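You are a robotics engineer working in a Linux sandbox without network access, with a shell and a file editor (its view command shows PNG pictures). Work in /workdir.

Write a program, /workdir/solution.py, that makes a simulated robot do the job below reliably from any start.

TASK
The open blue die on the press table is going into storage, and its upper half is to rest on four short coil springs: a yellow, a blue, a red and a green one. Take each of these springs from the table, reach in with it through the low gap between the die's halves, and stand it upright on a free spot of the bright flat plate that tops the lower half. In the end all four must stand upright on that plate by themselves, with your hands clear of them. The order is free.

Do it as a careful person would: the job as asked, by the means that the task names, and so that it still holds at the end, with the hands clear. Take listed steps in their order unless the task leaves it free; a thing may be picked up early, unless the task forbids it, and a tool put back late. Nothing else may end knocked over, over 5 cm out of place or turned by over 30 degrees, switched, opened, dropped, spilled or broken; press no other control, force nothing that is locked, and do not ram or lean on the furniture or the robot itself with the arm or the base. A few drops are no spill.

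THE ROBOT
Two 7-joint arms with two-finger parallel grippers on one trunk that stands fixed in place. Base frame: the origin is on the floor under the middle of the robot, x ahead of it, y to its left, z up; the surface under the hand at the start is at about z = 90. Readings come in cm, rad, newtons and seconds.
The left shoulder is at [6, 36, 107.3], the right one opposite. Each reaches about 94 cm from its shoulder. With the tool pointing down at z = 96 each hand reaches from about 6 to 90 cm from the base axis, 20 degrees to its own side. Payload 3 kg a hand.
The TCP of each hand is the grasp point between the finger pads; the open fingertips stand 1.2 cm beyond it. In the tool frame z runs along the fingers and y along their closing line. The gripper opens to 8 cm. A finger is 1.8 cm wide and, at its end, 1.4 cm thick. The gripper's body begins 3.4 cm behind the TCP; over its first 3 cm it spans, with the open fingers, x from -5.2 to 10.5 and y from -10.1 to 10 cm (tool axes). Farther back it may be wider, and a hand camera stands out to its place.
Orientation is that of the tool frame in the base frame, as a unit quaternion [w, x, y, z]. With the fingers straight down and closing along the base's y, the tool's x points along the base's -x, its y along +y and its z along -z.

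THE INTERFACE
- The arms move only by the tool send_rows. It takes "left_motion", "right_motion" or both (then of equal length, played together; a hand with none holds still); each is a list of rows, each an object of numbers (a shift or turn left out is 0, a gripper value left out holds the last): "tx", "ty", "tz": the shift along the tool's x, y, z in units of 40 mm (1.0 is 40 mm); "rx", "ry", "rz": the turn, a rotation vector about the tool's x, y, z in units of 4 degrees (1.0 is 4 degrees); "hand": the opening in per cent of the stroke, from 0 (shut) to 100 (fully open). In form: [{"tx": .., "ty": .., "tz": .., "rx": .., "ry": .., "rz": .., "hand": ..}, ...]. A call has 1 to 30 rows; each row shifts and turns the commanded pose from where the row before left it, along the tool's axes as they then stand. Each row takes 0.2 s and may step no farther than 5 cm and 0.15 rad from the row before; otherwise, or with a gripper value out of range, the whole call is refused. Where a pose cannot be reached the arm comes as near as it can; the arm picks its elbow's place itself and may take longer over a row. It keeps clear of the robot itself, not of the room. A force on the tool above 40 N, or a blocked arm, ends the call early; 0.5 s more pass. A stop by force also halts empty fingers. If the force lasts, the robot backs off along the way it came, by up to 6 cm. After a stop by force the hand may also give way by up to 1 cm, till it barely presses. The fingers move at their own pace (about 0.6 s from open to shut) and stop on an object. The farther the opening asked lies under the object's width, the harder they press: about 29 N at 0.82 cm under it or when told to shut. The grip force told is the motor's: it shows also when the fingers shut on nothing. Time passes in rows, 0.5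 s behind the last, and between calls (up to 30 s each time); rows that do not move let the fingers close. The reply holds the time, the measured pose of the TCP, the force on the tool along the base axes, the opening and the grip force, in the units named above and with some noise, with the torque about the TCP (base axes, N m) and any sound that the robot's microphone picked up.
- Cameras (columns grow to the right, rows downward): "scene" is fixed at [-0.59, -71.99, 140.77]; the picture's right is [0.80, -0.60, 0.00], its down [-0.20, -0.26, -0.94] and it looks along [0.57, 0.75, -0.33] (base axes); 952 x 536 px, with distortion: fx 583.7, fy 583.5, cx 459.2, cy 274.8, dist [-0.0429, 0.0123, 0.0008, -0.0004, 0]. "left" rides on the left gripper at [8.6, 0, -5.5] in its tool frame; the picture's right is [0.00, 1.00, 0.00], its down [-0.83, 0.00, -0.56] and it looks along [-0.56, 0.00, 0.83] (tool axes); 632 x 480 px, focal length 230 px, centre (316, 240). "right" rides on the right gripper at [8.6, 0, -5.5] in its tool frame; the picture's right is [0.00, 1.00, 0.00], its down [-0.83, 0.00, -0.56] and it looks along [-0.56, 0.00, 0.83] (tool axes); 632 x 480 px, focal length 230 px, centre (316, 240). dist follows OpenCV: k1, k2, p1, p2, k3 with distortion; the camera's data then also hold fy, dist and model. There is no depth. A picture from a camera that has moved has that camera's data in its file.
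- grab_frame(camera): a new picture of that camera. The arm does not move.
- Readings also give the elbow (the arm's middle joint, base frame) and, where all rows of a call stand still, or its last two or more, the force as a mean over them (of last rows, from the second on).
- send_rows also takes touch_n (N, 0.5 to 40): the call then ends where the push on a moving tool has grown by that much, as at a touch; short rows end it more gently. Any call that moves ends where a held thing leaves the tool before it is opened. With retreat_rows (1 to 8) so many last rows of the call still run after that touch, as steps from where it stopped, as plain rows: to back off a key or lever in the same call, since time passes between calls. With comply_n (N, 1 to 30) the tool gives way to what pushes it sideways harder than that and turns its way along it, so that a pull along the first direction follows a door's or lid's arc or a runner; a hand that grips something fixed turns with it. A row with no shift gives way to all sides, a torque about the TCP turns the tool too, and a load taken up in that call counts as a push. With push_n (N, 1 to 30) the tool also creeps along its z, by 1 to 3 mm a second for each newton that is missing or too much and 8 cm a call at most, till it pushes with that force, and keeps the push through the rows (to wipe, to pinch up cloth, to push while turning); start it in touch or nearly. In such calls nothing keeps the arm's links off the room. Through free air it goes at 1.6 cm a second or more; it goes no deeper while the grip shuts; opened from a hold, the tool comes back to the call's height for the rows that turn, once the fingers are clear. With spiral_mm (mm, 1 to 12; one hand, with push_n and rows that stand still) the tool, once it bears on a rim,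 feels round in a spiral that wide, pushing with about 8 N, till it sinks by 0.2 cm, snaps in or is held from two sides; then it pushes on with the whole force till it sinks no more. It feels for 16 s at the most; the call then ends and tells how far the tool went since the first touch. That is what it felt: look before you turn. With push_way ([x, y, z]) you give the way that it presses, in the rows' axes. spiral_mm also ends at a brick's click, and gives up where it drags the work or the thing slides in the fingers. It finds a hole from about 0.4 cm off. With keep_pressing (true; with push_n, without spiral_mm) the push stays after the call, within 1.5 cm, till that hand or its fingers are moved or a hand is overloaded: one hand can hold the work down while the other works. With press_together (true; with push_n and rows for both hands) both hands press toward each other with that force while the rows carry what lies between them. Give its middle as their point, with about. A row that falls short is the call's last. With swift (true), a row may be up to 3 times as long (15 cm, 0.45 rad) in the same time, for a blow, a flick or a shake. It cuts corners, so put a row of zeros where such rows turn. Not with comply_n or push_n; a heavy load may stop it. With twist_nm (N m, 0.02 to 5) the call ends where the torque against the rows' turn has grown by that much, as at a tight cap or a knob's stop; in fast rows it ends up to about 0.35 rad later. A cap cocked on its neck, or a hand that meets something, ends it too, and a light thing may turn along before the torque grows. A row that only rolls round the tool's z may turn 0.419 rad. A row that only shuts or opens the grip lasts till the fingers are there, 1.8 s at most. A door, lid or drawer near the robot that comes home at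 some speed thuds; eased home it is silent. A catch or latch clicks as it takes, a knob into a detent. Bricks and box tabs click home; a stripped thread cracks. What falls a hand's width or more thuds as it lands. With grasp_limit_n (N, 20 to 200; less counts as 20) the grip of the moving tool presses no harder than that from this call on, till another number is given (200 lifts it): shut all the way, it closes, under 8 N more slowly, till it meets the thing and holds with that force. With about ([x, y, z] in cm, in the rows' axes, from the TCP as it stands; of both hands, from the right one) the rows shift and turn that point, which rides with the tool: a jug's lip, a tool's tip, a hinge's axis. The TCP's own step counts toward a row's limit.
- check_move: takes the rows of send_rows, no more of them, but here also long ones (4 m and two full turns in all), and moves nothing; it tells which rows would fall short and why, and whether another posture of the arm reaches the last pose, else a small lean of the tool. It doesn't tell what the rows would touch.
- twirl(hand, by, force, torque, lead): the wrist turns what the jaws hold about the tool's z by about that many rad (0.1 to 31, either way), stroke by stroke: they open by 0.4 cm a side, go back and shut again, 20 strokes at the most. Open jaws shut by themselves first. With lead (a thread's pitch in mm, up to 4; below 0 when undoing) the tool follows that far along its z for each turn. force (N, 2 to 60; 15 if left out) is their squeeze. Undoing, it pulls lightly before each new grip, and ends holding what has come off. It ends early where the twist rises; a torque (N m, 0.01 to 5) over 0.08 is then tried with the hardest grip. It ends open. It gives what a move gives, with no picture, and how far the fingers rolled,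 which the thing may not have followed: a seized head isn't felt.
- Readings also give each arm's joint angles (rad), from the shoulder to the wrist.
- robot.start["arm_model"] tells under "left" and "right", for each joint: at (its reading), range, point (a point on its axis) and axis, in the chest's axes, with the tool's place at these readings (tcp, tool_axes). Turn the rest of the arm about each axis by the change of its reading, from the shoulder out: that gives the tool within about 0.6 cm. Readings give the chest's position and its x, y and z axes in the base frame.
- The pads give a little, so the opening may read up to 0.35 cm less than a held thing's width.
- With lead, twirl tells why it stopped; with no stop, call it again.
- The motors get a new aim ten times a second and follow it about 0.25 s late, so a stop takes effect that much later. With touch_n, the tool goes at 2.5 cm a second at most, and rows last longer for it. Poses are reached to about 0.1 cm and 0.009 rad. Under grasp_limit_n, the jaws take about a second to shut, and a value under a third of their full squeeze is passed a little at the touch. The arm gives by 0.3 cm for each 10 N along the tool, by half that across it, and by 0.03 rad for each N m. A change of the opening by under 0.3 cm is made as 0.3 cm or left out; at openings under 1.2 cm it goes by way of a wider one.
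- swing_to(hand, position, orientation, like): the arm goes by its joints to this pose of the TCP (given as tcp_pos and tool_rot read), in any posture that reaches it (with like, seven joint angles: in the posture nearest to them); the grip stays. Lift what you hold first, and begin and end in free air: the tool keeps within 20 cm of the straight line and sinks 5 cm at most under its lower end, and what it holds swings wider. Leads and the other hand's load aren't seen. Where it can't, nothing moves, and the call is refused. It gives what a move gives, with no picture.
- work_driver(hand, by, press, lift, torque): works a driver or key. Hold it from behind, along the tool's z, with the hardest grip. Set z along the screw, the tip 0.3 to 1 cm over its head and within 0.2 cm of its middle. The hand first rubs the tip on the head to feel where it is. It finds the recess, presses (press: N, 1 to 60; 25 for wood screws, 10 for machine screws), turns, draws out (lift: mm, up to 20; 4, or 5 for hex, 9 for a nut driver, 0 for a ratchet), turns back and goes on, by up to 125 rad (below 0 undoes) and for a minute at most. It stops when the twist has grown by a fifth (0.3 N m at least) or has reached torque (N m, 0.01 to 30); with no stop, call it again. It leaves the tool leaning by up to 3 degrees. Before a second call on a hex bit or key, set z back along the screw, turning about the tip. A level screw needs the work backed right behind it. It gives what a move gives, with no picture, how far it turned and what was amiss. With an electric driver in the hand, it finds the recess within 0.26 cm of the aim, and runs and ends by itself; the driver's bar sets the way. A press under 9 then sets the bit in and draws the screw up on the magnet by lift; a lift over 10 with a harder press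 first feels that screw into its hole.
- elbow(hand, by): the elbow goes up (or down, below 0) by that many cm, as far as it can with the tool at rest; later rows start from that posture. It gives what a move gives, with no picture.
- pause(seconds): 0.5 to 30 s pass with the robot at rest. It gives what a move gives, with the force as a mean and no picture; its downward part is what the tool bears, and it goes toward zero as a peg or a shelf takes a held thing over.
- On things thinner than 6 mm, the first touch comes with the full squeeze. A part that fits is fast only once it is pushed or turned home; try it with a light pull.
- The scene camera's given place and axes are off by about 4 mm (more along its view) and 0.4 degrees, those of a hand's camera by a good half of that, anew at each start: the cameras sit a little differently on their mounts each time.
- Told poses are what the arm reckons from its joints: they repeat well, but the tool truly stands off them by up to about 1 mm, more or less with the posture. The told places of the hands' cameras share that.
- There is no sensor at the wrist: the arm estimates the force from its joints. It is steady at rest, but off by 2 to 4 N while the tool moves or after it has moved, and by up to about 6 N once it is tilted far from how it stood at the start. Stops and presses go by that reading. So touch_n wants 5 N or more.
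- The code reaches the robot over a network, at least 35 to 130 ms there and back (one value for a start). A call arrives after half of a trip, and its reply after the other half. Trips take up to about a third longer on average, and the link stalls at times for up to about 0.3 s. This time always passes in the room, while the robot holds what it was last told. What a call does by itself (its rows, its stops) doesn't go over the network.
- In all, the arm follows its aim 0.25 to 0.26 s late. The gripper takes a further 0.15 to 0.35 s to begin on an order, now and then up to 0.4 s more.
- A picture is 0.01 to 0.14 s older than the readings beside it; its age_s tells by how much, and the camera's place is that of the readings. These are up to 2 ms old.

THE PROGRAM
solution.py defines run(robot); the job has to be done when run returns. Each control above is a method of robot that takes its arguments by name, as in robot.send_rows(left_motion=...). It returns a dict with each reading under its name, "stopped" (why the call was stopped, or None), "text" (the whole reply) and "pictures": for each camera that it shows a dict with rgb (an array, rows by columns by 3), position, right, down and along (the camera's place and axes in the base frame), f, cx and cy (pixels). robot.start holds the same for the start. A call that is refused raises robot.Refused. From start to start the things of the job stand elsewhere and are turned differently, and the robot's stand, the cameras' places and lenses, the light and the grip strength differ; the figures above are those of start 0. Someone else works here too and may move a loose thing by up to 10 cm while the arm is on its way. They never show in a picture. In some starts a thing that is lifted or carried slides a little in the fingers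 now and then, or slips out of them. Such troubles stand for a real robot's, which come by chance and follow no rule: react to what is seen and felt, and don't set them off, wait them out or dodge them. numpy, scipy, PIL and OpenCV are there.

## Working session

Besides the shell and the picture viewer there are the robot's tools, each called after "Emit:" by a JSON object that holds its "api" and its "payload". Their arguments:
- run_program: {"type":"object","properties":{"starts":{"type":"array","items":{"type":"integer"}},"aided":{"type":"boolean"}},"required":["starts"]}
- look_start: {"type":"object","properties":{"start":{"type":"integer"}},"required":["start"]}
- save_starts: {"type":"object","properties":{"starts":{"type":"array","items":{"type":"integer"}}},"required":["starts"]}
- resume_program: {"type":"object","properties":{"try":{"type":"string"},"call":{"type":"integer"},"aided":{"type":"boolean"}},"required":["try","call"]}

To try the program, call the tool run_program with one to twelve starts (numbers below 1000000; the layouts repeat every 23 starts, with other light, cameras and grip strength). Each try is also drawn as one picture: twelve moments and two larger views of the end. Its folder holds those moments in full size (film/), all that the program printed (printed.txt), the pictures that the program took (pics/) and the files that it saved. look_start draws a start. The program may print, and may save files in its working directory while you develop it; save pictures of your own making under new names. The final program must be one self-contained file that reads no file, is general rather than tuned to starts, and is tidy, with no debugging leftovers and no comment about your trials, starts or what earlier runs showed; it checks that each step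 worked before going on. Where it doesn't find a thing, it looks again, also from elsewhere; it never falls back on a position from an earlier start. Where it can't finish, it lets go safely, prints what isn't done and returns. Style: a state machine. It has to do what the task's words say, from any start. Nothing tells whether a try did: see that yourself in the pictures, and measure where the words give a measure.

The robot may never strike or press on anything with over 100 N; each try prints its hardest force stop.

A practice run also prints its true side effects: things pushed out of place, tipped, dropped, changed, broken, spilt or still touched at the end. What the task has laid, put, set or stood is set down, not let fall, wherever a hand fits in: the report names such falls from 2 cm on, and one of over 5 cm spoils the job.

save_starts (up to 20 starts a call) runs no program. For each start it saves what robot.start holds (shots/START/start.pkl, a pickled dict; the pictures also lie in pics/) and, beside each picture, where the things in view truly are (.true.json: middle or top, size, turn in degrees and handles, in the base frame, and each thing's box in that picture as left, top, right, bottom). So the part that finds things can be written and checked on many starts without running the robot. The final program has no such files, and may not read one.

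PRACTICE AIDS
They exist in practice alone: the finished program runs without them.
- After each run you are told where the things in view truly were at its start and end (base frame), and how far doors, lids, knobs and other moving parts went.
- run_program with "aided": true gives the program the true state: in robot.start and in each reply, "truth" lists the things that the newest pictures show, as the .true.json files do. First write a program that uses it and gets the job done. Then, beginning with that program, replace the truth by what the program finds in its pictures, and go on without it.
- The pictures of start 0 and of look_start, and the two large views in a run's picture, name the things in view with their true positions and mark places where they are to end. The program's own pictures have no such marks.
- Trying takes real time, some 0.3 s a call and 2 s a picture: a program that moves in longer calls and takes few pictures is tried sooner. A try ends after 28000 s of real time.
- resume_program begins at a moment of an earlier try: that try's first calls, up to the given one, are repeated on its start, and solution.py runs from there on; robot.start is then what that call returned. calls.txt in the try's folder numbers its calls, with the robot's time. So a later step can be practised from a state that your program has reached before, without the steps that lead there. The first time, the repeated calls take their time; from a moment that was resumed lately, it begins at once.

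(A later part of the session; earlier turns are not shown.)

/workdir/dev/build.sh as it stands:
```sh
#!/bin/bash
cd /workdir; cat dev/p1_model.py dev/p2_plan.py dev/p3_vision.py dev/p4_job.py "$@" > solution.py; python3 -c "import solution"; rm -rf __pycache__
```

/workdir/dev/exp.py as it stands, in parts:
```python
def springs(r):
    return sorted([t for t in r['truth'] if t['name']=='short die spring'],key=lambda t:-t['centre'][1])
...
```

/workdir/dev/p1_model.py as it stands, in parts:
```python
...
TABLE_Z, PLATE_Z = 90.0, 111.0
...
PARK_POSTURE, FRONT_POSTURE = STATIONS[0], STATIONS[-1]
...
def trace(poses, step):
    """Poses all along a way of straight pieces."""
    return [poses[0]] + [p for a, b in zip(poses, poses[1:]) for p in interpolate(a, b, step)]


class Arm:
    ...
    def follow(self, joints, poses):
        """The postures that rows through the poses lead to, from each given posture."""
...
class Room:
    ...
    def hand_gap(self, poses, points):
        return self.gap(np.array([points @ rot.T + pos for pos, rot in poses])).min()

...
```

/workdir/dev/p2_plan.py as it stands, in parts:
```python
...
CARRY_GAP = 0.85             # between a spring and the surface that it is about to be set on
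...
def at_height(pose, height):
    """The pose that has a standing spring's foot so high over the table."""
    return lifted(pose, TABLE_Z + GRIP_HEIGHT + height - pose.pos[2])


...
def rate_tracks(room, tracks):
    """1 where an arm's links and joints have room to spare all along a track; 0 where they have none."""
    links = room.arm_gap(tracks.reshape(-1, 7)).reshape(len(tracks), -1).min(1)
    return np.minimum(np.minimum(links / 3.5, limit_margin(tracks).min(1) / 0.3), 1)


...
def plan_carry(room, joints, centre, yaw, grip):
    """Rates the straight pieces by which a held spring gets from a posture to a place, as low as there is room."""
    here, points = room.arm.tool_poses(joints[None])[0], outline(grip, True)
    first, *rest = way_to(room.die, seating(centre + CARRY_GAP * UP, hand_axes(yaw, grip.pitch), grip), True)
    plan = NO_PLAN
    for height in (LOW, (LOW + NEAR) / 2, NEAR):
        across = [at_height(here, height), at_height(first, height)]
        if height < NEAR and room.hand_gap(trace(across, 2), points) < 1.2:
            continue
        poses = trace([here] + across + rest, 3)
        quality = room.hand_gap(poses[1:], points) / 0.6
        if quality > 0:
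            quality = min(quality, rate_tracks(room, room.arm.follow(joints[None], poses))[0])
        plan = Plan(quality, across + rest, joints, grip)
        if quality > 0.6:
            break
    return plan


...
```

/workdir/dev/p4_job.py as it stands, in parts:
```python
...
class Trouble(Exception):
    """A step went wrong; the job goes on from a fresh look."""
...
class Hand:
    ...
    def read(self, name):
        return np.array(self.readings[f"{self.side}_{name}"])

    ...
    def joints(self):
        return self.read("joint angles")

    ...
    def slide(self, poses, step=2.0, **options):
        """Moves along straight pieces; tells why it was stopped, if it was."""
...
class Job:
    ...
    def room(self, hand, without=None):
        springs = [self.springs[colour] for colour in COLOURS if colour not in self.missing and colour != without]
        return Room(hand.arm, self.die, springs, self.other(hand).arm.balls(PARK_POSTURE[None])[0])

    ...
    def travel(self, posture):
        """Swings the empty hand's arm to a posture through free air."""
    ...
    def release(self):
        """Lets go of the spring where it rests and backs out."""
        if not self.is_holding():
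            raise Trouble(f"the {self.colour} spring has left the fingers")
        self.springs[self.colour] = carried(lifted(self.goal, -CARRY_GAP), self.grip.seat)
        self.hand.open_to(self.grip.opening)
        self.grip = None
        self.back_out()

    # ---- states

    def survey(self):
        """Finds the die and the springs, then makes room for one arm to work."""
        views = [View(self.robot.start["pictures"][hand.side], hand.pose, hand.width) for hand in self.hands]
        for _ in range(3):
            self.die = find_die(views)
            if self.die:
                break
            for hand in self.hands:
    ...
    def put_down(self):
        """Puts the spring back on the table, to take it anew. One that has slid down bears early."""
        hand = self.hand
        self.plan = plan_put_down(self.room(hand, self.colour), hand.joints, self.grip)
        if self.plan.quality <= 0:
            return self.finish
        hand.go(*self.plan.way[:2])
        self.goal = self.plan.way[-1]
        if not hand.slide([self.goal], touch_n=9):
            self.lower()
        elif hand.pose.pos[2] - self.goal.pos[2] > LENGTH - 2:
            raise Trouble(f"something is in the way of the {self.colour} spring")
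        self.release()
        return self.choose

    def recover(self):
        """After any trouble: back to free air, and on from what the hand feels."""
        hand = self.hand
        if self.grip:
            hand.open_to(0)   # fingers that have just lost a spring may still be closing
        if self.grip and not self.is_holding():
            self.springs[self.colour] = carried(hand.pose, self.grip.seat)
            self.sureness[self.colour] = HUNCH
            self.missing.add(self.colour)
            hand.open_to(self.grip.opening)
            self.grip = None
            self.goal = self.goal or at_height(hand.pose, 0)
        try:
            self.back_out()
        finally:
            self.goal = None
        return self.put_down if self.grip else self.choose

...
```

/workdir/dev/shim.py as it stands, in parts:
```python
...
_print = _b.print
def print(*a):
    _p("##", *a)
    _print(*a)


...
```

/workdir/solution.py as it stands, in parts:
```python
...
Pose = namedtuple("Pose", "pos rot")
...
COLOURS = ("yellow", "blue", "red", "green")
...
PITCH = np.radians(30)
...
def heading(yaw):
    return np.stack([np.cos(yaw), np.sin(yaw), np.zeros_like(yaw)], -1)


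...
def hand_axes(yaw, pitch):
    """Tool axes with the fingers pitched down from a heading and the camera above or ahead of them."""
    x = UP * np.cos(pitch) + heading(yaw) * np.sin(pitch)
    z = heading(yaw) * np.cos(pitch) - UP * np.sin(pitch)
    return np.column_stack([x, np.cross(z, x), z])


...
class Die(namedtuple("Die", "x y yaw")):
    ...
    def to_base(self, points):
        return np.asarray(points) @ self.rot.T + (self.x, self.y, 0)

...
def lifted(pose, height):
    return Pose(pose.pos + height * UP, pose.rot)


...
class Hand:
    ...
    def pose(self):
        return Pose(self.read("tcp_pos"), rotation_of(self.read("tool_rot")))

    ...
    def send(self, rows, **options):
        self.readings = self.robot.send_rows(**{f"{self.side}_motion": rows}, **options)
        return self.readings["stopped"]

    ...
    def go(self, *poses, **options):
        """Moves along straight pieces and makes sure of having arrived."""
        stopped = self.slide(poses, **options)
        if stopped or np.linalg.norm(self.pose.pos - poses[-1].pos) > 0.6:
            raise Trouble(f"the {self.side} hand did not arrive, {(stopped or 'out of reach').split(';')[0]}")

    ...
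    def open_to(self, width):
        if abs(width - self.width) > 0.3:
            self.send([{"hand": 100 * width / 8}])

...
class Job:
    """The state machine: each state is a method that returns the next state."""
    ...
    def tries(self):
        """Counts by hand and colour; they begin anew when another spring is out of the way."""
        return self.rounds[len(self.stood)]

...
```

```bash
cd /workdir; python3 -c "import mujoco; print(mujoco.__version__)"; cat > /tmp/drop.py <<'E'


MOST_TRIES = 60
_R = np.random.default_rng()
_N = [0]
_GONE = set()
_CASES = [(x, t, 0, 0) for x in (-30, -33) for t in (-2, -1, -0.5, 0, 0.5, 1)]


def _enter(self):
    hand = self.hand
    _N[0] += 1
    x, tilt, roll, yaw = _CASES[_R.integers(len(_CASES))]
    rot = hand_axes(np.radians(yaw), PITCH)
    p = Pose(self.die.to_base((x, 0, 115)), rot)
    lean = Rotation.from_rotvec(np.radians(tilt) * rot[:, 1] * -1 + np.radians(roll) * heading(np.radians(yaw))).as_matrix()
    hand.go(lifted(hand.pose, 14), p, Pose(p.pos, lean @ rot), step=4)
    pitch = -np.degrees(np.arcsin(hand.pose.rot[2, 2]))
    w = hand.width
    hand.open_to(6)
    hand.send([{}] * 6)
    p0 = hand.pose.pos
    r = self.robot.grab_frame(camera=hand.side)
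    old = [s.centre for c, s in self.springs.items() if c != self.colour and c not in _GONE]
    T = [t for t in r["truth"] if t["name"] == "short die spring" and t["centre"][2] > 85 and min([np.linalg.norm(np.array(t["centre"]) - o) for o in old] + [9]) > 2.5]
    with open("drops.txt", "a") as f:
        _print(x, tilt, roll, yaw, "pitch %.1f w %.2f" % (pitch, w), [(np.round(np.array(t["centre"]) - p0, 1).tolist()[:2], t["tilt"]) for t in T], file=f)
    if not T:
        _GONE.add(self.colour)
    if _N[0] >= 14:
        return None
    self.missing.add(self.colour)
    self.sureness[self.colour] = np.inf
    self.grip = None
    self.goal = None
    return self.choose


def _tasks(self):
    return [(hand, colour) for hand, colour in product(self.hands, COLOURS) if colour not in _GONE and self.tries[hand, colour] < MOST_TRIES]


def top_evidence(view, spring):
    return 0.0


Job.enter = _enter
Job.open_tasks = _tasks
E
dev/build.sh dev/shim.py /tmp/drop.py; python3 - <<'E'
import sys; sys.path.insert(0,'/workdir')
from solution import *
rot=hand_axes(0.0,PITCH); lean=Rotation.from_rotvec(np.radians(3)*rot[:,1]*-1).as_matrix(); print(-np.degrees(np.arcsin((lean@rot)[2,2])))
E
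rm -rf __pycache__
```

```text
3.10.0
32.99999999999999
```

Emit:
{"api": "run_program", "payload": {"starts": [149,152,154,158], "aided": true}}

```text
start 149: the program ran to its end; ended at 322 s after 139 calls; force stops 0; side effects: spring tipped; spring tipped; spring tipped; spring was dropped, not set down; spring was dropped, not set down; spring was dropped, not set down; picture: runs/036_start149/film.png
truly, at the start (base frame, cm): short die spring middle [43.9, 26.6, 93.2], turned 14.0 degrees; die nest top [83.0, 8.0, 111.0], turned -90.0 degrees; short die spring middle [42.3, -21.8, 93.2], turned 80.0 degrees; short die spring middle [43.0, 11.9, 93.2], turned -161.0 degrees; short die spring middle [44.3, -5.7, 93.2], turned -23.0 degrees
truly, at the end (base frame, cm): short die spring middle [54.0, 8.1, 93.2], turned 26.0 degrees; die nest top [83.0, 8.0, 111.0], turned -90.0 degrees; short die spring middle [52.7, 1.1, 91.8], turned -164.0 degrees; short die spring middle [43.4, 79.4, 91.8], turned -7.0 degrees; short die spring middle [48.6, 8.9, 91.8], turned 44.0 degrees
truly, parts that move: die lifter pad slides from 0 (shut) to 52 (open) mm: -0 at the start, -0 to -0 on the way, -0 at the end
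Not on the plate: yellow, blue, red, green.

start 152: the program ran to its end; ended at 1462 s after 787 calls; force stops 8, the hardest at 40 N; side effects: spring tipped; spring tipped; spring tipped; spring on the floor; spring was dropped, not set down; spring was dropped, not set down; picture: runs/036_start152/film.png
truly, at the start (base frame, cm): short die spring middle [49.7, 21.9, 93.2], turned 2.0 degrees; die nest top [88.0, -2.0, 111.0], turned -90.0 degrees; short die spring middle [48.3, -19.4, 93.2], turned 49.0 degrees; short die spring middle [48.1, 3.6, 93.2], turned 6.0 degrees; short die spring middle [49.9, -10.2, 93.2], turned 15.0 degrees
truly, at the end (base frame, cm): short die spring middle [17.5, 6.7, 6.4], turned 178.0 degrees; die nest top [88.0, -2.0, 111.0], turned -90.0 degrees; short die spring middle [58.8, -1.9, 99.6], turned 67.0 degrees; short die spring middle [16.5, 21.5, 1.8], turned 23.0 degrees; short die spring middle [59.2, -1.7, 93.2], turned 25.0 degrees
truly, parts that move: die lifter pad slides from 0 (shut) to 52 (open) mm: -0 at the start, -0 to -0 on the way, -0 at the end
green spring is not to be seen.
Trouble: the green spring is not to be seen.
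Trouble: the left hand did not arrive, out of reach.
Trouble: the left hand did not arrive, out of reach.
Trouble: the right hand did not arrive, stopped in row 4 (right hand): the force on the tool passed its limit at 40 N (the readings are from after the stop).
Trouble: the right hand did not arrive, stopped in row 4 (right hand): the force on the tool passed its limit at 40 N (the readings are from after the stop).
Trouble: the right hand did not arrive, stopped in row 4 (right hand): the force on the tool passed its limit at 40 N (the readings are from after the stop).
Trouble: the left hand did not arrive, out of reach.
Trouble: the left hand did not arrive, out of reach.
Trouble: the left hand did not arrive, out of reach.
Trouble: the left hand did not arrive, out of reach.
Trouble: the left hand did not arrive, out of reach.
Trouble: the left hand did not arrive, out of reach.
Trouble: the right hand did not arrive, stopped in row 4 (right hand): the force on the tool passed its limit at 40 N (the readings are from after the stop).
Trouble: the right hand did not arrive, stopped in row 4 (right hand): the force on the tool passed its limit at 40 N (the readings are from after the stop).
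Trouble: the right hand did not arrive, out of reach.
Trouble: the right hand did not arrive, out of reach.
Trouble: the left hand did not arrive, out of reach.
Trouble: the left hand did not arrive, out of reach.
Trouble: the left hand did not arrive, out of reach.
Trouble: the left hand did not arrive, out of reach.
Trouble: the left hand did not arrive, out of reach.
Trouble: the left hand did not arrive, out of reach.
Trouble: the right hand did not arrive, stopped in row 4 (right hand): the force on the tool passed its limit at 40 N (the readings are from after the stop).
Trouble: the right hand did not arrive, out of reach.
Trouble: the right hand did not arrive, out of reach.
Trouble: the right hand did not arrive, stopped in row 4 (right hand): the force on the tool passed its limit at 40 N (the readings are from after the stop).
Trouble: the left hand did not arrive, stopped in row 4 (left hand): the force on the tool passed its limit at 40 N (the readings are from after the stop).
Trouble: the left hand did not arrive, out of reach.
Trouble: the left hand did not arrive, out of reach.
Trouble: the left hand did not arrive, out of reach.
Not on the plate: yellow, blue, red, green.

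start 154: the program ran to its end; ended at 538 s after 248 calls; force stops 0; side effects: spring tipped; spring tipped; spring tipped; spring tipped; spring was dropped, not set down; spring was dropped, not set down; picture: runs/036_start154/film.png
truly, at the start (base frame, cm): short die spring middle [42.6, 9.5, 93.2], turned -59.0 degrees; die nest top [83.0, -2.0, 111.0], turned -90.0 degrees; short die spring middle [42.9, -34.1, 93.2], turned 47.0 degrees; short die spring middle [45.1, -4.8, 93.2], turned -25.0 degrees; short die spring middle [43.6, -15.0, 93.2], turned -123.0 degrees
truly, at the end (base frame, cm): short die spring middle [18.8, 12.2, 6.4], turned -27.0 degrees; die nest top [83.0, -2.0, 111.0], turned -90.0 degrees; short die spring middle [50.6, -42.4, 91.1], turned -90.0 degrees; short die spring middle [53.3, -1.6, 93.2], turned 113.0 degrees; short die spring middle [55.7, -31.3, 91.8], turned 174.0 degrees; die lifter pad middle [83.0, -2.0, 110.4], slid to -0.0 (shut 0.0, open 5.2); clamp nut middle [61.2, 32.2, 94.6], turned -90.0 degrees; front die strap middle [61.2, 34.0, 92.8], turned -90.0 degrees
truly, parts that move: die lifter pad slides from 0 (shut) to 52 (open) mm: -0 at the start, -0 to -0 on the way, -0 at the end
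Not on the plate: yellow, blue, red, green.

start 158: the program ran to its end; ended at 545 s after 246 calls; force stops 0; side effects: spring tipped; spring tipped; spring tipped; spring tipped; spring is still touched; spring was dropped, not set down; picture: runs/036_start158/film.png
truly, at the start (base frame, cm): short die spring middle [38.0, 27.7, 93.2], turned 30.0 degrees; die nest top [78.0, 8.0, 111.0], turned -90.0 degrees; short die spring middle [39.6, -19.4, 93.2], turned -167.0 degrees; short die spring middle [38.4, 12.1, 93.2], turned -151.0 degrees; short die spring middle [38.5, 1.3, 93.2], turned 48.0 degrees
truly, at the end (base frame, cm): short die spring middle [13.3, 17.7, 75.8], turned 77.0 degrees; die nest top [78.0, 8.0, 111.0], turned -90.0 degrees; short die spring middle [48.8, 25.9, 91.8], turned -84.0 degrees; short die spring middle [45.7, 8.1, 93.2], turned -112.0 degrees; short die spring middle [50.9, 8.4, 91.8], turned 17.0 degrees; die lifter pad middle [78.0, 8.0, 110.4], slid to -0.0 (shut 0.0, open 5.2); clamp nut middle [56.2, 42.2, 94.6], turned -90.0 degrees; front die strap middle [56.2, 44.0, 92.8], turned -90.0 degrees
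truly, parts that move: die lifter pad slides from 0 (shut) to 52 (open) mm: -0 at the start, -0 to -0 on the way, -0 at the end
Not on the plate: yellow, blue, red, green.
```

```bash
cd /workdir; cat runs/036*/drops.txt | sort -k1,1n -k2,2g
```

```text
-33 -2 0 0 pitch 27.7 w 3.58 [([0.8, 0.0], 180)]
-33 -2 0 0 pitch 27.9 w 3.60 [([-4.4, -0.3], 90)]
-33 -2 0 0 pitch 28.2 w 3.58 [([-1.7, 0.8], 90)]
-33 -2 0 0 pitch 28.2 w 3.76 [([-13.1, 8.6], 90)]
-33 -0.5 0 0 pitch 29.7 w 3.84 [([6.0, -29.5], 90)]
-33 -0.5 0 0 pitch 29.9 w 3.67 []
-33 0 0 0 pitch 29.7 w 3.60 [([3.8, 0.2], 180)]
-33 0 0 0 pitch 30.0 w 3.60 [([0.7, -0.0], 180)]
-33 0 0 0 pitch 30.1 w 3.78 [([-5.0, 7.9], 90)]
-33 0.5 0 0 pitch 30.3 w 3.78 [([0.7, -0.0], 0)]
-33 0.5 0 0 pitch 30.4 w 3.67 [([3.8, -17.4], 90)]
-33 0.5 0 0 pitch 30.5 w 3.60 [([0.3, 0.0], 180)]
-33 1 0 0 pitch 30.9 w 3.60 [([-6.3, -2.3], 90)]
-33 1 0 0 pitch 31.1 w 3.58 [([3.3, 9.2], 90), ([-7.1, -17.0], 0)]
-33 1 0 0 pitch 31.1 w 3.62 []
-33 1 0 0 pitch 31.1 w 3.78 [([0.7, -0.0], 0)]
-30 -2 0 0 pitch 27.7 w 3.58 [([-0.3, -6.7], 90), ([-9.6, 71.6], 90)]
-30 -2 0 0 pitch 28.0 w 3.58 [([-4.1, -2.6], 0)]
-30 -2 0 0 pitch 28.0 w 3.58 [([-9.5, -2.8], 0)]
-30 -2 0 0 pitch 28.2 w 3.71 [([0.8, 2.7], 90)]
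-30 -2 0 0 pitch 28.2 w 3.81 [([-2.2, 5.2], 90)]
-30 -2 0 0 pitch 28.3 w 3.86 [([1.0, -0.1], 0)]
-30 -2 0 0 pitch 28.5 w 3.58 []
-30 -1 0 0 pitch 28.9 w 3.60 [([0.7, 0.1], 180)]
-30 -1 0 0 pitch 29.3 w 3.60 [([0.8, 0.1], 180)]
-30 -0.5 0 0 pitch 29.3 w 3.58 [([0.8, -0.0], 0)]
-30 -0.5 0 0 pitch 29.3 w 3.61 [([-15.2, -8.4], 90)]
-30 -0.5 0 0 pitch 29.3 w 3.78 [([-17.0, -8.6], 180)]
-30 -0.5 0 0 pitch 29.6 w 3.62 [([0.6, 0.1], 0)]
-30 -0.5 0 0 pitch 29.7 w 3.60 [([0.7, -0.0], 180)]
-30 0 0 0 pitch 30.0 w 3.61 [([0.8, 17.8], 90), ([2.7, 0.3], 90)]
-30 0 0 0 pitch 30.1 w 3.61 [([-8.3, -4.1], 90)]
-30 0 0 0 pitch 30.2 w 3.60 []
-30 0.5 0 0 pitch 30.4 w 3.60 [([0.4, 0.0], 180)]
-30 0.5 0 0 pitch 30.5 w 3.60 [([0.3, -0.1], 180)]
-30 0.5 0 0 pitch 30.5 w 3.77 [([-1.9, -40.6], 90)]
-30 0.5 0 0 pitch 30.7 w 3.58 [([0.6, 0.1], 180)]
-30 0.5 0 0 pitch 30.7 w 3.58 [([0.8, -0.1], 0)]
-30 1 0 0 pitch 31.0 w 3.60 [([0.3, 0.0], 180)]
-30 1 0 0 pitch 31.1 w 3.58 [([0.7, 0.1], 180)]
```

```bash
cd /workdir; wc -l runs/036*/drops.txt; for s in 149 154 158; do echo $s; grep '^== choose' runs/036_start$s/trace.txt | tail -2 | cut -c1-260; grep -c '^== search' runs/036_start$s/trace.txt; grep '^##' runs/036_start$s/trace.txt | sort | uniq -c | cut -c1-120; done;  grep -n -m3 -B8 -A3 "out of reach" runs/036_start152/trace.txt | cut -c1-230 | head -40
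```

```text
   7 runs/036_start149/drops.txt
   5 runs/036_start152/drops.txt
  14 runs/036_start154/drops.txt
  14 runs/036_start158/drops.txt
  40 total
149
== choose blue missing ['blue'] {'yellow': '[54.06  8.17 93.2 ]', 'blue': '[44.17  1.82 91.85][-0. -1. -0.]', 'red': '[48.47  9.07 91.85][-0.67  0.75 -0.  ]', 'green': '[57.25  8.23 93.85][1.   0.07 0.  ]'}
== choose blue missing [] {'yellow': '[53.55  8.29 93.2 ]', 'blue': '[43.43 79.63 91.85][-0.11 -0.99 -0.  ]', 'red': '[48.56  8.97 91.85][-0.7   0.72  0.  ]', 'green': '[52.83  1.75 91.85][-0.24  0.97  0.  ]'}
7
      1 ## Not on the plate: yellow, blue, red, green.
154
== choose blue missing ['blue'] {'yellow': '[ 53.6  -19.59  91.85][ 1.   -0.03  0.  ]', 'blue': '[49.97 -2.   93.2 ]', 'red': '[ 56.29 -31.83  91.85][-0.05 -1.   -0.  ]', 'green': '[ 50.95 -42.11  91.85][ 0.99 -0.13  0.  ]'}
== choose yellow missing [] {'yellow': '[43.68 -7.89 91.85][0.5  0.87 0.  ]', 'blue': '[53.27 -1.12 93.2 ]', 'red': '[ 55.81 -31.23  91.85][-0.09 -1.   -0.  ]', 'green': '[ 51.1  -42.07  91.85][ 1. -0.  0.]'}
12
      1 ## Not on the plate: yellow, blue, red, green.
158
== choose blue missing [] {'yellow': '[48.52 17.6  91.85][-0.25 -0.97 -0.  ]', 'blue': '[47.52  8.41 91.85][0.98 0.19 0.  ]', 'red': '[50.93  8.49 91.85][ 0.36 -0.93 -0.  ]', 'green': '[48.93 26.07 91.85][ 0.99  0.1  -0.  ]'}
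== choose yellow missing [] {'yellow': '[39.   15.13 91.85][ 0. -1. -0.]', 'blue': '[45.02  7.34 91.85][0.64 0.77 0.  ]', 'red': '[50.72  8.82 91.85][ 0.26 -0.96 -0.  ]', 'green': '[48.61 26.11 91.85][1.   0.07 0.  ]'}
13
      1 ## Not on the plate: yellow, blue, red, green.
1053-== choose green missing ['blue', 'green', 'red', 'yellow'] {'yellow': '[49.73 21.9  93.2 ]', 'blue': '[48.07  3.61 93.2 ]', 'red': '[58.96 -1.79 93.2 ]', 'green': '[63.8  -1.87 91.85][1.   0.05 0.  ]'}
1054-== search green missing ['blue', 'green', 'red', 'yellow'] {}
1055-   708 swing_to  l t=1271.4 [ 43.04  -1.89 119.98] yaw 0 pitch 29.9 q [-0.77  0.88  2.15  2.33 -1.74  1.63 -1.38] w 5.99 F [ 1.2 -2.8 -0.1]   
1056-   709 look left | [17.5  6.7  6.4] t90 | [59.3 -1.7 99.6] t180 | [16.5 21.5  1.8] t90 | [59.2 -1.7 93.2] t0
1057-== choose green missing ['blue', 'red', 'yellow'] {'yellow': '[49.73 21.9  93.2 ]', 'blue': '[48.07  3.61 93.2 ]', 'red': '[58.96 -1.79 93.2 ]', 'green': '[63.99 -1.91 91.85][ 1.   -0.08 -0.  ]'}
1058-== approach green missing ['blue', 'red', 'yellow'] {}
1059-   710 swing_to  l t=1274.7 [ 61.28  -1.69 108.25] yaw -4 pitch 34.8 q [-0.64  0.91  1.6   2.08 -1.99  1.18 -1.49] w 5.99 F [ 0.6 -1.4 -1.3]   
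1060-   711 send_rows l t=1276.1 [ 61.09  -1.84 101.98] yaw -5 pitch 36.5 q [-0.59  0.96  1.49  2.1  -2.07  1.16 -1.42] w 5.99 F [-0.6  2.2 34.8]   
1061:## Trouble: the left hand did not arrive, out of reach.
1062-== recover green missing ['blue', 'red', 'yellow'] {}
1063-   712 send_rows l t=1278.3 [ 61.39  -1.53 106.79] yaw -4 pitch 34.0 q [-0.63  0.92  1.57  2.09 -2.03  1.18 -1.45] w 5.99 F [ 2.2 -0.9  0.1]   
1064:## Trouble: the left hand did not arrive, out of reach.
1065-== recover green missing ['blue', 'red', 'yellow'] {}
1066-== choose green missing ['blue', 'red', 'yellow'] {'yellow': '[49.73 21.9  93.2 ]', 'blue': '[48.07  3.61 93.2 ]', 'red': '[58.96 -1.79 93.2 ]', 'green': '[63.99 -1.91 91.85][ 1.   -0.08 -0.  ]'}
1067-   713 swing_to  l t=1281.7 [ 35.1   -3.91 121.81] yaw 0 pitch 30.4 q [-0.67  0.83  2.25  2.33 -1.61  1.76 -1.3 ] w 5.99 F [ 0.6 -1.7  0.2]   
--
1091-   725 swing_to  r t=1312.3 [ 35.09   3.89 121.88] yaw 0 pitch 30.1 q [-0.67  0.83  2.26  2.33 -1.61  1.76 -1.3 ] w 5.98 F [0.4 3.8 3.6]   
1092-   726 swing_to  r t=1315.0 [ 28.57   4.37 139.8 ] yaw -45 pitch 5.7 q [-0.29 -0.37  1.54  1.64 -1.07  2.   -0.76] w 5.98 F [1.7 4.8 5.4]   
1093-   727 swing_to  r t=1319.0 [ 25.04 -57.88 135.14] yaw -63 pitch 89.7 q [ 0.14 -0.88 -0.45  1.95 -0.38  1.98 -0.32] w 5.98 F [0.9 1.5 1.7]   
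1094-== approach green missing ['blue', 'red', 'yellow'] {}
1095-   728 swing_to  l t=1323.2 [ 28.61  -4.4  139.84] yaw 45 pitch 6.0 q [-0.32 -0.26  1.65  1.62 -1.15  2.09 -0.73] w 5.99 F [ 1.1 -0.8 -0.5]   
1096-   729 swing_to  l t=1325.8 [ 35.11  -3.92 121.86] yaw 0 pitch 29.9 q [-0.67  0.82  2.26  2.33 -1.61  1.76 -1.3 ] w 5.99 F [ 0.8 -2.9 -2.4]   
1097-   730 swing_to  l t=1327.6 [ 61.34  -1.73 108.24] yaw -4 pitch 34.9 q [-0.64  0.95  1.62  2.08 -2.    1.22 -1.5 ] w 5.99 F [ 0.  -0.2  0.9]   
1098-   731 send_rows l t=1329.0 [ 61.09  -1.78 101.98] yaw -5 pitch 35.9 q [-0.59  0.99  1.5   2.11 -2.1   1.19 -1.43] w 5.99 F [ 0.5  1.4 33.3]   
1099:## Trouble: the left hand did not arrive, out of reach.
1100-== recover green missing ['blue', 'red', 'yellow'] {}
1101-   732 send_rows l t=1330.3 [ 61.36  -1.61 106.91] yaw -4 pitch 34.3 q [-0.63  0.95  1.59  2.09 -2.04  1.21 -1.48] w 5.99 F [ 1.9 -1.5 -1.7]   
1102-## Trouble: the left hand did not arrive, out of reach.
```

```bash
cd /workdir; cat runs/036_start149/drops.txt; tail -28 runs/036_start149/trace.txt | cut -c1-210
```

```text
-33 1 0 0 pitch 30.9 w 3.60 [([-6.3, -2.3], 90)]
-30 -0.5 0 0 pitch 29.3 w 3.58 [([0.8, -0.0], 0)]
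-33 -2 0 0 pitch 28.2 w 3.76 [([-13.1, 8.6], 90)]
-33 0 0 0 pitch 30.1 w 3.78 [([-5.0, 7.9], 90)]
-33 -2 0 0 pitch 28.2 w 3.58 [([-1.7, 0.8], 90)]
-30 1 0 0 pitch 31.1 w 3.58 [([0.7, 0.1], 180)]
-30 -2 0 0 pitch 27.7 w 3.58 [([-0.3, -6.7], 90), ([-9.6, 71.6], 90)]
   121 send_rows r t=259.8 [ 52.99   7.79 115.09] yaw -0 pitch 27.7 q [-0.55  0.56  1.67  2.08 -1.76  1.24 -1.31] w 3.58 F [-0.7  1.4 -0.9]   
   122 send_rows r t=261.0 [ 53.     7.82 115.08] yaw -0 pitch 27.9 q [-0.55  0.56  1.67  2.08 -1.77  1.24 -1.31] w 5.98 F [-0.8  0.8  0.5]   heard: thud, thud
   123 send_rows r t=262.8 [ 53.     7.82 115.08] yaw -0 pitch 27.9 q [-0.55  0.56  1.67  2.08 -1.77  1.24 -1.31] w 5.98 F [-0.8  0.9  0.5]   
   124 look right | [53.6  8.1 93.2] t0 | [52.7  1.1 91.8] t90 | [43.4 79.4 91.8] t90 | [48.3  8.8 91.8] t90
== choose blue missing ['blue'] {'yellow': '[54.06  8.17 93.2 ]', 'blue': '[44.17  1.82 91.85][-0. -1. -0.]', 'red': '[48.47  9.07 91.85][-0.67  0.75 -0.  ]', 'green': '[57.25  8.23 93.85][1.   0.07 0.  ]'}
== search blue missing ['blue'] {}
   125 swing_to  r t=264.3 [ 37.35   7.82 119.98] yaw 0 pitch 30.0 q [-0.59  0.7   2.1   2.24 -1.62  1.64 -1.28] w 5.98 F [1.3 2.6 0.7]   
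   126 look right | [53.6  8.1 93.2] t0 | [52.7  1.1 91.8] t90 | [43.4 79.4 91.8] t90 | [48.3  8.8 91.8] t90
   127 swing_to  r t=267.0 [ 37.3   31.63 119.96] yaw 20 pitch 30.1 q [ 0.26  0.88  1.53  1.61 -1.93  1.48 -1.56] w 5.98 F [1.  1.2 0.2]   
   128 look right | [53.6  8.1 93.2] t0 | [52.7  1.1 91.8] t90 | [43.4 79.4 91.8] t90 | [48.3  8.8 91.8] t90
== choose blue missing [] {'yellow': '[53.55  8.29 93.2 ]', 'blue': '[43.43 79.63 91.85][-0.11 -0.99 -0.  ]', 'red': '[48.56  8.97 91.85][-0.7   0.72  0.  ]', 'green': '[52.83  1.75 91.85][-0.24  0.97  0.  ]'}
== approach red missing [] {}
   129 swing_to  r t=298.9 [ 46.99  10.58 108.42] yaw -23 pitch 89.9 q [-0.25  1.16  1.75  1.67 -1.15  1.69 -0.85] w 5.98 F [0.1 0.5 1. ]   
   130 send_rows r t=300.2 [ 47.04  10.52 100.94] yaw -49 pitch 89.7 q [-0.28  1.23  1.65  1.77 -1.22  1.58 -0.83] w 5.98 F [ 1.6  0.4 -0.3]   
   131 look right | [53.6  8.1 93.2] t0 | [52.7  1.1 91.8] t90 | [43.4 79.4 91.8] t90 | [48.3  8.8 91.8] t90
   132 send_rows r t=304.7 [46.9  10.76 92.48] yaw -177 pitch 89.7 q [-0.27  1.31  1.53  1.83 -1.32  1.47 -0.78] w 5.98 F [ 2.  -0.1  0.1]   
== take red missing [] {'red': '[48.49  9.05 91.85][-0.69  0.73 -0.  ]'}
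   133 send_rows r t=306.6 [46.98 10.75 92.5 ] yaw -177 pitch 89.7 q [-0.27  1.31  1.53  1.83 -1.32  1.47 -0.78] w 3.58 F [0.9 0.5 0.2]   
   134 send_rows r t=307.7 [46.97 10.6  95.39] yaw 67 pitch 89.9 q [-0.28  1.29  1.58  1.82 -1.29  1.51 -0.79] w 3.58 F [ 0.7  2.2 -2.1]   
== carry red missing [] {}
== put_down red missing [] {}
== finish red missing [] {}
   135 send_rows r t=311.0 [46.91 10.64 92.49] yaw 67 pitch 89.9 q [-0.28  1.32  1.54  1.84 -1.33  1.47 -0.78] w 3.58 F [-0.3  0.9 -0.7] stopped in row 8 (right hand): TOUCH  
   136 send_rows r t=312.1 [46.92 10.63 92.49] yaw 67 pitch 89.9 q [-0.28  1.3   1.53  1.84 -1.32  1.46 -0.78] w 5.98 F [ 0.9  0.1 -0.7]   
   137 send_rows r t=314.5 [ 46.92  10.55 109.33] yaw 112 pitch 89.8 q [-0.25  1.15  1.75  1.66 -1.13  1.69 -0.85] w 5.98 F [-1.3  0.5 -0.2]   
   138 swing_to  r t=317.7 [ 28.56   4.44 139.76] yaw -45 pitch 5.5 q [-0.29 -0.37  1.54  1.64 -1.07  2.   -0.76] w 5.98 F [ 0.2  0.6 -1.4]   
   139 swing_to  r t=321.7 [ 25.04 -57.78 135.21] yaw -117 pitch 89.7 q [ 0.15 -0.88 -0.45  1.95 -0.38  1.99 -0.31] w 5.98 F [ 1.5 -0.5 -0.6]   
## Not on the plate: yellow, blue, red, green.
```

```bash
cd /workdir; python3 - <<'E'
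p='/workdir/dev/p2_plan.py'
s=open(p).read()
old='''        poses = trace([here] + across + rest, 3)
        quality = room.hand_gap(poses[1:], points) / 0.6
        if quality > 0:
            quality = min(quality, rate_tracks(room, room.arm.follow(joints[None], poses))[0])
'''
new='''        quality = room.hand_gap(trace(across + rest, 3), points) / 0.6
        if quality > 0:
            track = room.arm.follow(joints[None], trace([here] + across + rest, 3))
            quality = min(quality, rate_tracks(room, track)[0])
'''
assert old in s
open(p,'w').write(s.replace(old,new))
p='/workdir/dev/p4_job.py'
s=open(p).read()
old='''        if self.plan.quality <= 0:
            return self.finish
        hand.go(*self.plan.way[:2])
'''
new='''        if self.plan.quality <= 0:
            self.unload()
            return self.choose
        hand.go(*self.plan.way[:2])
'''
assert old in s
s=s.replace(old,new)
old='''        hand = self.hand
        if self.grip:
            hand.slide([lifted(hand.pose, TABLE_Z - hand.pose.pos[2])], step=0.5, touch_n=6)
            self.goal = lifted(hand.pose, CARRY_GAP)
            self.release()
        self.travel(PARK_POSTURE)
'''
new='''        if self.grip:
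            self.unload()
        self.travel(PARK_POSTURE)
'''
assert old in s
s=s.replace(old,new)
s=s.replace('''    # ---- states
''','''    def unload(self):
        """Sets the spring down right where the hand is."""
        hand = self.hand
        hand.slide([lifted(hand.pose, TABLE_Z - hand.pose.pos[2])], step=0.5, touch_n=6)
        self.goal = lifted(hand.pose, CARRY_GAP)
        self.release()

    # ---- states
''')
open(p,'w').write(s)
E
cat > /tmp/drop2.py <<'E'


_R = np.random.default_rng()
_DONE = set()
_enter0 = Job.enter


def _enter(self):
    if self.colour in _DONE:
        return _enter0(self)
    _DONE.add(self.colour)
    hand = self.hand
    self.goal = self.plan.way[-1]
    lean = Rotation.from_rotvec(np.radians(_R.normal(size=3) * (2, 2, 0))).as_matrix()
    p = at_height(hand.pose, _R.uniform(7, 15))
    hand.go(Pose(p.pos, lean @ p.rot))
    hand.open_to(6)
    hand.go(p)
    raise Trouble("D")


Job.enter = _enter
E
dev/build.sh dev/shim.py /tmp/drop2.py
```

```text
(no output)
```

Emit:
{"api": "run_program", "payload": {"starts": [122,149,152,154,157,158,159,151], "aided": true}}

```text
start 122: the program ran to its end; ended at 379 s after 198 calls; force stops 0; side effects: none; picture: runs/037_start122/film.png
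truly, at the start (base frame, cm): short die spring middle [36.1, 34.2, 93.2], turned 83.0 degrees; die nest top [78.0, 8.0, 111.0], turned -90.0 degrees; short die spring middle [38.0, -19.5, 93.2], turned 48.0 degrees; short die spring middle [36.5, 14.6, 93.2], turned -97.0 degrees; short die spring middle [36.9, -3.1, 93.2], turned -129.0 degrees
truly, at the end (base frame, cm): short die spring middle [69.9, 15.1, 114.2], turned -7.0 degrees; die nest top [78.0, 8.0, 111.0], turned -90.0 degrees; short die spring middle [70.0, 1.0, 114.2], turned -38.0 degrees; short die spring middle [67.3, 8.0, 114.2], turned 155.0 degrees; short die spring middle [73.3, 8.1, 114.2], turned 68.0 degrees
truly, parts that move: die lifter pad slides from 0 (shut) to 52 (open) mm: -0 at the start, -0 to -0 on the way, -0 at the end
Trouble: D.
Trouble: D.
Trouble: D.
Trouble: the right hand did not arrive, stopped in row 4 (right hand): the held thing left the tool.
Trouble: D.
Trouble: the blue spring is not as it was.
All four springs stand on the plate.

start 149: the program ran to its end; ended at 400 s after 171 calls; force stops 0; side effects: spring was dropped, not set down; spring was dropped, not set down; picture: runs/037_start149/film.png
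truly, at the start (base frame, cm): short die spring middle [43.9, 26.6, 93.2], turned 14.0 degrees; die nest top [83.0, 8.0, 111.0], turned -90.0 degrees; short die spring middle [42.3, -21.8, 93.2], turned 80.0 degrees; short die spring middle [43.0, 11.9, 93.2], turned -161.0 degrees; short die spring middle [44.3, -5.7, 93.2], turned -23.0 degrees
truly, at the end (base frame, cm): short die spring middle [72.7, 8.0, 114.2], turned 158.0 degrees; die nest top [83.0, 8.0, 111.0], turned -90.0 degrees; short die spring middle [75.3, 1.1, 114.2], turned -82.0 degrees; short die spring middle [78.7, 8.0, 114.2], turned -37.0 degrees; short die spring middle [75.1, 14.9, 114.2], turned 118.0 degrees
truly, parts that move: die lifter pad slides from 0 (shut) to 52 (open) mm: -0 at the start, -0 to -0 on the way, -0 at the end
Trouble: D.
Trouble: D.
Trouble: D.
Trouble: D.
All four springs stand on the plate.

start 152: the program ran to its end; ended at 884 s after 421 calls; force stops 0; side effects: spring tipped; spring was dropped, not set down; short die spring was let fall 12 cm into its place; picture: runs/037_start152/film.png
truly, at the start (base frame, cm): short die spring middle [49.7, 21.9, 93.2], turned 2.0 degrees; die nest top [88.0, -2.0, 111.0], turned -90.0 degrees; short die spring middle [48.3, -19.4, 93.2], turned 49.0 degrees; short die spring middle [48.1, 3.6, 93.2], turned 6.0 degrees; short die spring middle [49.9, -10.2, 93.2], turned 15.0 degrees
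truly, at the end (base frame, cm): short die spring middle [80.9, -8.6, 114.2], turned 144.0 degrees; short die spring middle [80.8, 5.4, 114.2], turned 58.0 degrees; short die spring middle [84.2, -1.6, 114.2], turned -12.0 degrees; short die spring middle [71.3, 11.4, 93.6], turned -28.0 degrees
truly, parts that move: die lifter pad slides from 0 (shut) to 52 (open) mm: -0 at the start, -0 to -0 on the way, -0 at the end
Trouble: D.
Trouble: D.
Trouble: D.
Trouble: D.
Not on the plate: red.

start 154: the program ran to its end; ended at 307 s after 146 calls; force stops 0; side effects: none; picture: runs/037_start154/film.png
truly, at the start (base frame, cm): short die spring middle [42.6, 9.5, 93.2], turned -59.0 degrees; die nest top [83.0, -2.0, 111.0], turned -90.0 degrees; short die spring middle [42.9, -34.1, 93.2], turned 47.0 degrees; short die spring middle [45.1, -4.8, 93.2], turned -25.0 degrees; short die spring middle [43.6, -15.0, 93.2], turned -123.0 degrees
truly, at the end (base frame, cm): short die spring middle [74.9, -8.6, 114.2], turned 8.0 degrees; die nest top [83.0, -2.0, 111.0], turned -90.0 degrees; short die spring middle [72.1, -1.6, 114.2], turned 62.0 degrees; short die spring middle [74.6, 5.5, 114.2], turned 39.0 degrees; short die spring middle [78.3, -1.6, 114.2], turned -44.0 degrees
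truly, parts that move: die lifter pad slides from 0 (shut) to 52 (open) mm: -0 at the start, -0 to -0 on the way, -0 at the end
Trouble: D.
Trouble: D.
Trouble: D.
Trouble: D.
All four springs stand on the plate.

start 157: the program ran to its end; ended at 872 s after 368 calls; force stops 0; side effects: none; picture: runs/037_start157/film.png
truly, at the start (base frame, cm): short die spring middle [47.8, 30.5, 93.2], turned -109.0 degrees; die nest top [88.0, 8.0, 111.0], turned -90.0 degrees; short die spring middle [49.0, -24.6, 93.2], turned 53.0 degrees; short die spring middle [49.0, 13.2, 93.2], turned -60.0 degrees; short die spring middle [49.1, -6.4, 93.2], turned -142.0 degrees
truly, at the end (base frame, cm): short die spring middle [83.9, 8.5, 114.2], turned 123.0 degrees; die nest top [88.0, 8.0, 111.0], turned -90.0 degrees; short die spring middle [80.3, 15.5, 114.2], turned 128.0 degrees; short die spring middle [77.9, 8.5, 114.2], turned -157.0 degrees; short die spring middle [80.4, 1.5, 114.2], turned 98.0 degrees
truly, parts that move: die lifter pad slides from 0 (shut) to 52 (open) mm: -0 at the start, -0 to -0 on the way, -0 at the end
Trouble: D.
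Trouble: D.
Trouble: D.
Trouble: the left hand did not arrive, stopped in row 6 (left hand): the held thing left the tool.
Trouble: D.
Trouble: the left hand did not arrive, stopped in row 2 (left hand): the held thing left the tool.
Trouble: the green spring is the wrong way up.
Trouble: the blue spring did not come to rest.
Trouble: the blue spring did not come to rest.
Trouble: the blue spring did not come to rest.
Trouble: the blue spring did not come to rest.
Trouble: the blue spring did not come to rest.
Trouble: the blue spring did not come to rest.
Trouble: the blue spring did not come to rest.
Trouble: the blue spring did not come to rest.
Trouble: the blue spring did not come to rest.
Trouble: the blue spring did not come to rest.
Trouble: the blue spring did not come to rest.
Trouble: the blue spring did not come to rest.
Trouble: the blue spring did not come to rest.
Trouble: the blue spring did not come to rest.
Trouble: the blue spring did not come to rest.
Trouble: the blue spring did not come to rest.
Trouble: the blue spring did not come to rest.
Trouble: the blue spring did not come to rest.
Trouble: the blue spring did not come to rest.
Trouble: the blue spring did not come to rest.
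Trouble: the blue spring did not come to rest.
Trouble: the blue spring did not come to rest.
Trouble: the blue spring did not come to rest.
Trouble: the blue spring did not come to rest.
Trouble: the left hand did not arrive, stopped in row 3 (left hand): the held thing left the tool.
All four springs stand on the plate.

start 158: the program ran to its end; ended at 672 s after 336 calls; force stops 0; side effects: spring tipped; spring tipped; spring is still touched; spring was dropped, not set down; spring was dropped, not set down; picture: runs/037_start158/film.png
truly, at the start (base frame, cm): short die spring middle [38.0, 27.7, 93.2], turned 30.0 degrees; die nest top [78.0, 8.0, 111.0], turned -90.0 degrees; short die spring middle [39.6, -19.4, 93.2], turned -167.0 degrees; short die spring middle [38.4, 12.1, 93.2], turned -151.0 degrees; short die spring middle [38.5, 1.3, 93.2], turned 48.0 degrees
truly, at the end (base frame, cm): short die spring middle [11.4, -6.6, 75.8], turned -175.0 degrees; die nest top [78.0, 8.0, 111.0], turned -90.0 degrees; short die spring middle [55.1, 1.6, 93.6], turned -84.0 degrees; short die spring middle [70.2, 1.1, 114.2], turned -128.0 degrees; short die spring middle [73.6, 8.1, 114.2], turned -72.0 degrees
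truly, parts that move: die lifter pad slides from 0 (shut) to 52 (open) mm: -0 at the start, -0 to -0 on the way, -0 at the end
Trouble: D.
Trouble: D.
Trouble: D.
Trouble: D.
Trouble: the green spring is not as it was.
Trouble: the green spring is not as it was.
Trouble: the green spring is not as it was.
Not on the plate: yellow, green.

start 159: the program ran to its end; ended at 455 s after 185 calls; force stops 0; side effects: none; picture: runs/037_start159/film.png
truly, at the start (base frame, cm): short die spring middle [46.0, 38.2, 93.2], turned 5.0 degrees; die nest top [88.0, 8.0, 111.0], turned -90.0 degrees; short die spring middle [46.5, -5.6, 93.2], turned -30.0 degrees; short die spring middle [46.4, 17.7, 93.2], turned -34.0 degrees; short die spring middle [46.9, 8.4, 93.2], turned 20.0 degrees
truly, at the end (base frame, cm): short die spring middle [77.6, 8.2, 114.2], turned -111.0 degrees; die nest top [88.0, 8.0, 111.0], turned -90.0 degrees; short die spring middle [80.1, 15.2, 114.2], turned -102.0 degrees; short die spring middle [83.7, 8.2, 114.2], turned 149.0 degrees; short die spring middle [80.3, 1.2, 114.2], turned -36.0 degrees
truly, parts that move: die lifter pad slides from 0 (shut) to 52 (open) mm: -0 at the start, -0 to -0 on the way, -0 at the end
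Trouble: D.
Trouble: D.
Trouble: D.
Trouble: D.
All four springs stand on the plate.

start 151: the program ran to its end; ended at 637 s after 285 calls; force stops 0; side effects: none; picture: runs/037_start151/film.png
truly, at the start (base frame, cm): short die spring middle [45.0, 22.0, 93.2], turned 135.0 degrees; die nest top [83.0, 3.0, 111.0], turned -90.0 degrees; short die spring middle [44.6, -8.1, 93.2], turned -27.0 degrees; short die spring middle [45.6, 13.9, 93.2], turned -152.0 degrees; short die spring middle [43.7, 6.7, 93.2], turned -166.0 degrees
truly, at the end (base frame, cm): short die spring middle [78.7, 3.0, 114.2], turned 116.0 degrees; die nest top [83.0, 3.0, 111.0], turned -90.0 degrees; short die spring middle [74.9, 10.1, 114.2], turned 172.0 degrees; short die spring middle [72.5, 3.0, 114.2], turned -76.0 degrees; short die spring middle [75.0, -4.0, 114.2], turned 143.0 degrees
truly, parts that move: die lifter pad slides from 0 (shut) to 52 (open) mm: -0 at the start, -0 to -0 on the way, -0 at the end
Trouble: D.
Trouble: D.
Trouble: D.
Trouble: D.
Trouble: the left hand did not arrive, stopped in row 7 (left hand): the held thing left the tool.
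Trouble: the left hand did not arrive, stopped in row 19 (left hand): the held thing left the tool.
Trouble: the left hand did not arrive, stopped in row 6 (left hand): the held thing left the tool.
Trouble: the right hand did not arrive, stopped in row 7 (right hand): the held thing left the tool.
Trouble: the blue spring has slid in the fingers.
Trouble: the blue spring has slid in the fingers.
Trouble: the blue spring is not as it was.
All four springs stand on the plate.
```

```bash
cd /workdir; n=$(grep -n -m1 "did not come to rest" runs/037_start157/trace.txt | cut -d: -f1); sed -n "$((n-30)),$((n+14))p" runs/037_start157/trace.txt | sed -E 's/ q \[[^]]*\]//' | cut -c1-200
```

```text
   209 send_rows r t=540.2 [55.06 26.37 93.9 ] yaw 9 pitch 60.0 w 6.38 F [-1.4 -1.   1.1]   
   210 send_rows r t=541.2 [55.07 26.24 96.85] yaw 9 pitch 60.1 w 6.38 F [-1.1 -1.2 -1.8]   
== carry blue missing [] {}
== put_down blue missing [] {}
   211 send_rows r t=547.4 [49.05 14.06 96.26] yaw 90 pitch 60.3 w 6.38 F [-0.6  2.5 -3. ]   
   212 send_rows r t=548.6 [49.08 14.   94.65] yaw 90 pitch 59.8 w 6.38 F [-2.1  0.8  0.1]   
   213 send_rows r t=551.5 [49.13 13.92 93.89] yaw 91 pitch 59.9 w 6.38 F [-1.4  1.1  1. ] stopped in row 11 (right hand): TOUCH  
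   214 send_rows r t=552.7 [49.13 13.92 93.89] yaw 91 pitch 59.9 w 7.98 F [-1.6  1.3  0.6]   
   215 send_rows r t=555.1 [ 48.99  14.08 110.73] yaw 90 pitch 59.8 w 7.98 F [-2.1  1.1 -1.2]   
== choose blue missing [] {'yellow': '[ 83.73   8.48 114.2 ]', 'blue': '[49.09 15.3  91.85][-1. -0.  0.]', 'red': '[ 80.27   1.46 114.2 ]', 'green': '[ 80.19  15.46 114.2 ]'}
   216 swing_to  r t=559.7 [ 28.52   4.47 139.8 ] yaw -45 pitch 5.9 w 7.98 F [-0.3 -1.  -0.8]   
   217 swing_to  r t=563.8 [ 24.97 -57.83 135.16] yaw -90 pitch 89.7 w 7.98 F [0.5 1.6 1.2]   
== approach blue missing [] {}
   218 swing_to  l t=568.0 [ 28.57  -4.36 139.81] yaw 45 pitch 5.7 w 5.96 F [4.5 0.3 2.9]   
   219 swing_to  l t=571.6 [ 49.1   15.31 108.46] yaw -0 pitch 60.0 w 5.96 F [ 3.8 -1.9  1.6]   
   220 send_rows l t=573.0 [ 49.07  15.35 100.91] yaw -0 pitch 59.9 w 5.96 F [ 3.2 -2.1  3.3]   
   221 look left | [ 83.9   8.5 114.2] t0 | [ 80.3  15.5 114.2] t0 | [49.1 15.5 91.8] t90 | [ 80.4   1.5 114.2] t0
   222 send_rows l t=577.6 [49.22 15.53 92.51] yaw 0 pitch 60.0 w 5.96 F [ 2.5 -0.8  2.7]   
== take blue missing [] {'blue': '[49.21 15.59 91.85][-1.   -0.01  0.  ]'}
   223 send_rows l t=578.8 [49.23 15.55 92.51] yaw 1 pitch 60.0 w 3.59 F [ 2.6 -0.6  1.9]   
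   224 send_rows l t=579.8 [49.22 15.55 95.44] yaw 0 pitch 60.0 w 3.59 F [ 3.3  0.1 -0.6]   
== carry blue missing [] {}
   225 send_rows l t=586.7 [57.25  7.53 98.95] yaw 10 pitch 31.4 w 3.59 F [ 5.1 -0.6  1. ]   
   226 send_rows l t=588.1 [58.18  6.75 98.92] yaw 5 pitch 30.5 w 3.59 F [ 5.2 -0.5  1.3]   
   227 look left | [ 83.9   8.5 114.2] t0 | [ 80.3  15.5 114.2] t0 | [58.9  6.8 99.1] t180 IN[ 0.72 -0.02  0.19] | [ 80.4   1.5 114.2] t0
       evidence -41.1 seat [ 1.05  0.01 -0.25]
== put_down blue missing [] {}
   228 send_rows l t=594.5 [49.16  8.27 96.19] yaw 119 pitch 59.9 w 3.59 F [-0.1 -1.1 -1.2]   
   229 send_rows l t=596.3 [49.13  8.22 93.49] yaw 119 pitch 59.6 w 3.59 F [ 0.4 -0.5  4.3]   
   230 send_rows l t=600.1 [49.18  8.17 91.59] yaw 121 pitch 60.1 w 3.59 F [-0.3 -0.6  4.9]   
## Trouble: the blue spring did not come to rest.
== recover blue missing [] {}
   231 send_rows l t=601.0 [49.18  8.17 91.59] yaw 121 pitch 60.1 w 3.59 F [-0.3 -0.6  4.7]   
   232 send_rows l t=602.2 [49.11  8.45 96.11] yaw 120 pitch 60.4 w 3.59 F [-1.  -0.4 -2.1]   
== put_down blue missing [] {}
   233 send_rows l t=604.5 [49.11  8.31 96.25] yaw 119 pitch 60.0 w 3.59 F [-0.6  0.5 -1.9]   
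   234 send_rows l t=606.4 [49.09  8.18 93.28] yaw 121 pitch 59.9 w 3.59 F [ 0.3 -0.3 -0.5]   
   235 send_rows l t=610.0 [49.18  8.37 91.6 ] yaw 120 pitch 60.2 w 3.59 F [-0.8 -0.3 -0.4]   
## Trouble: the blue spring did not come to rest.
== recover blue missing [] {}
   236 send_rows l t=610.9 [49.18  8.37 91.61] yaw 120 pitch 60.2 w 3.59 F [-0.8 -0.3 -0.5]   
   237 send_rows l t=612.1 [49.18  8.31 96.29] yaw 120 pitch 60.2 w 3.59 F [ 0.3  0.  -1.6]   
== put_down blue missing [] {}
   238 send_rows l t=614.5 [49.07  8.31 96.21] yaw 120 pitch 60.0 w 3.59 F [-1.1 -0.4 -1.2]   
   239 send_rows l t=616.4 [49.15  8.26 93.25] yaw 120 pitch 59.7 w 3.59 F [ 0.   0.  -0.7]   
```

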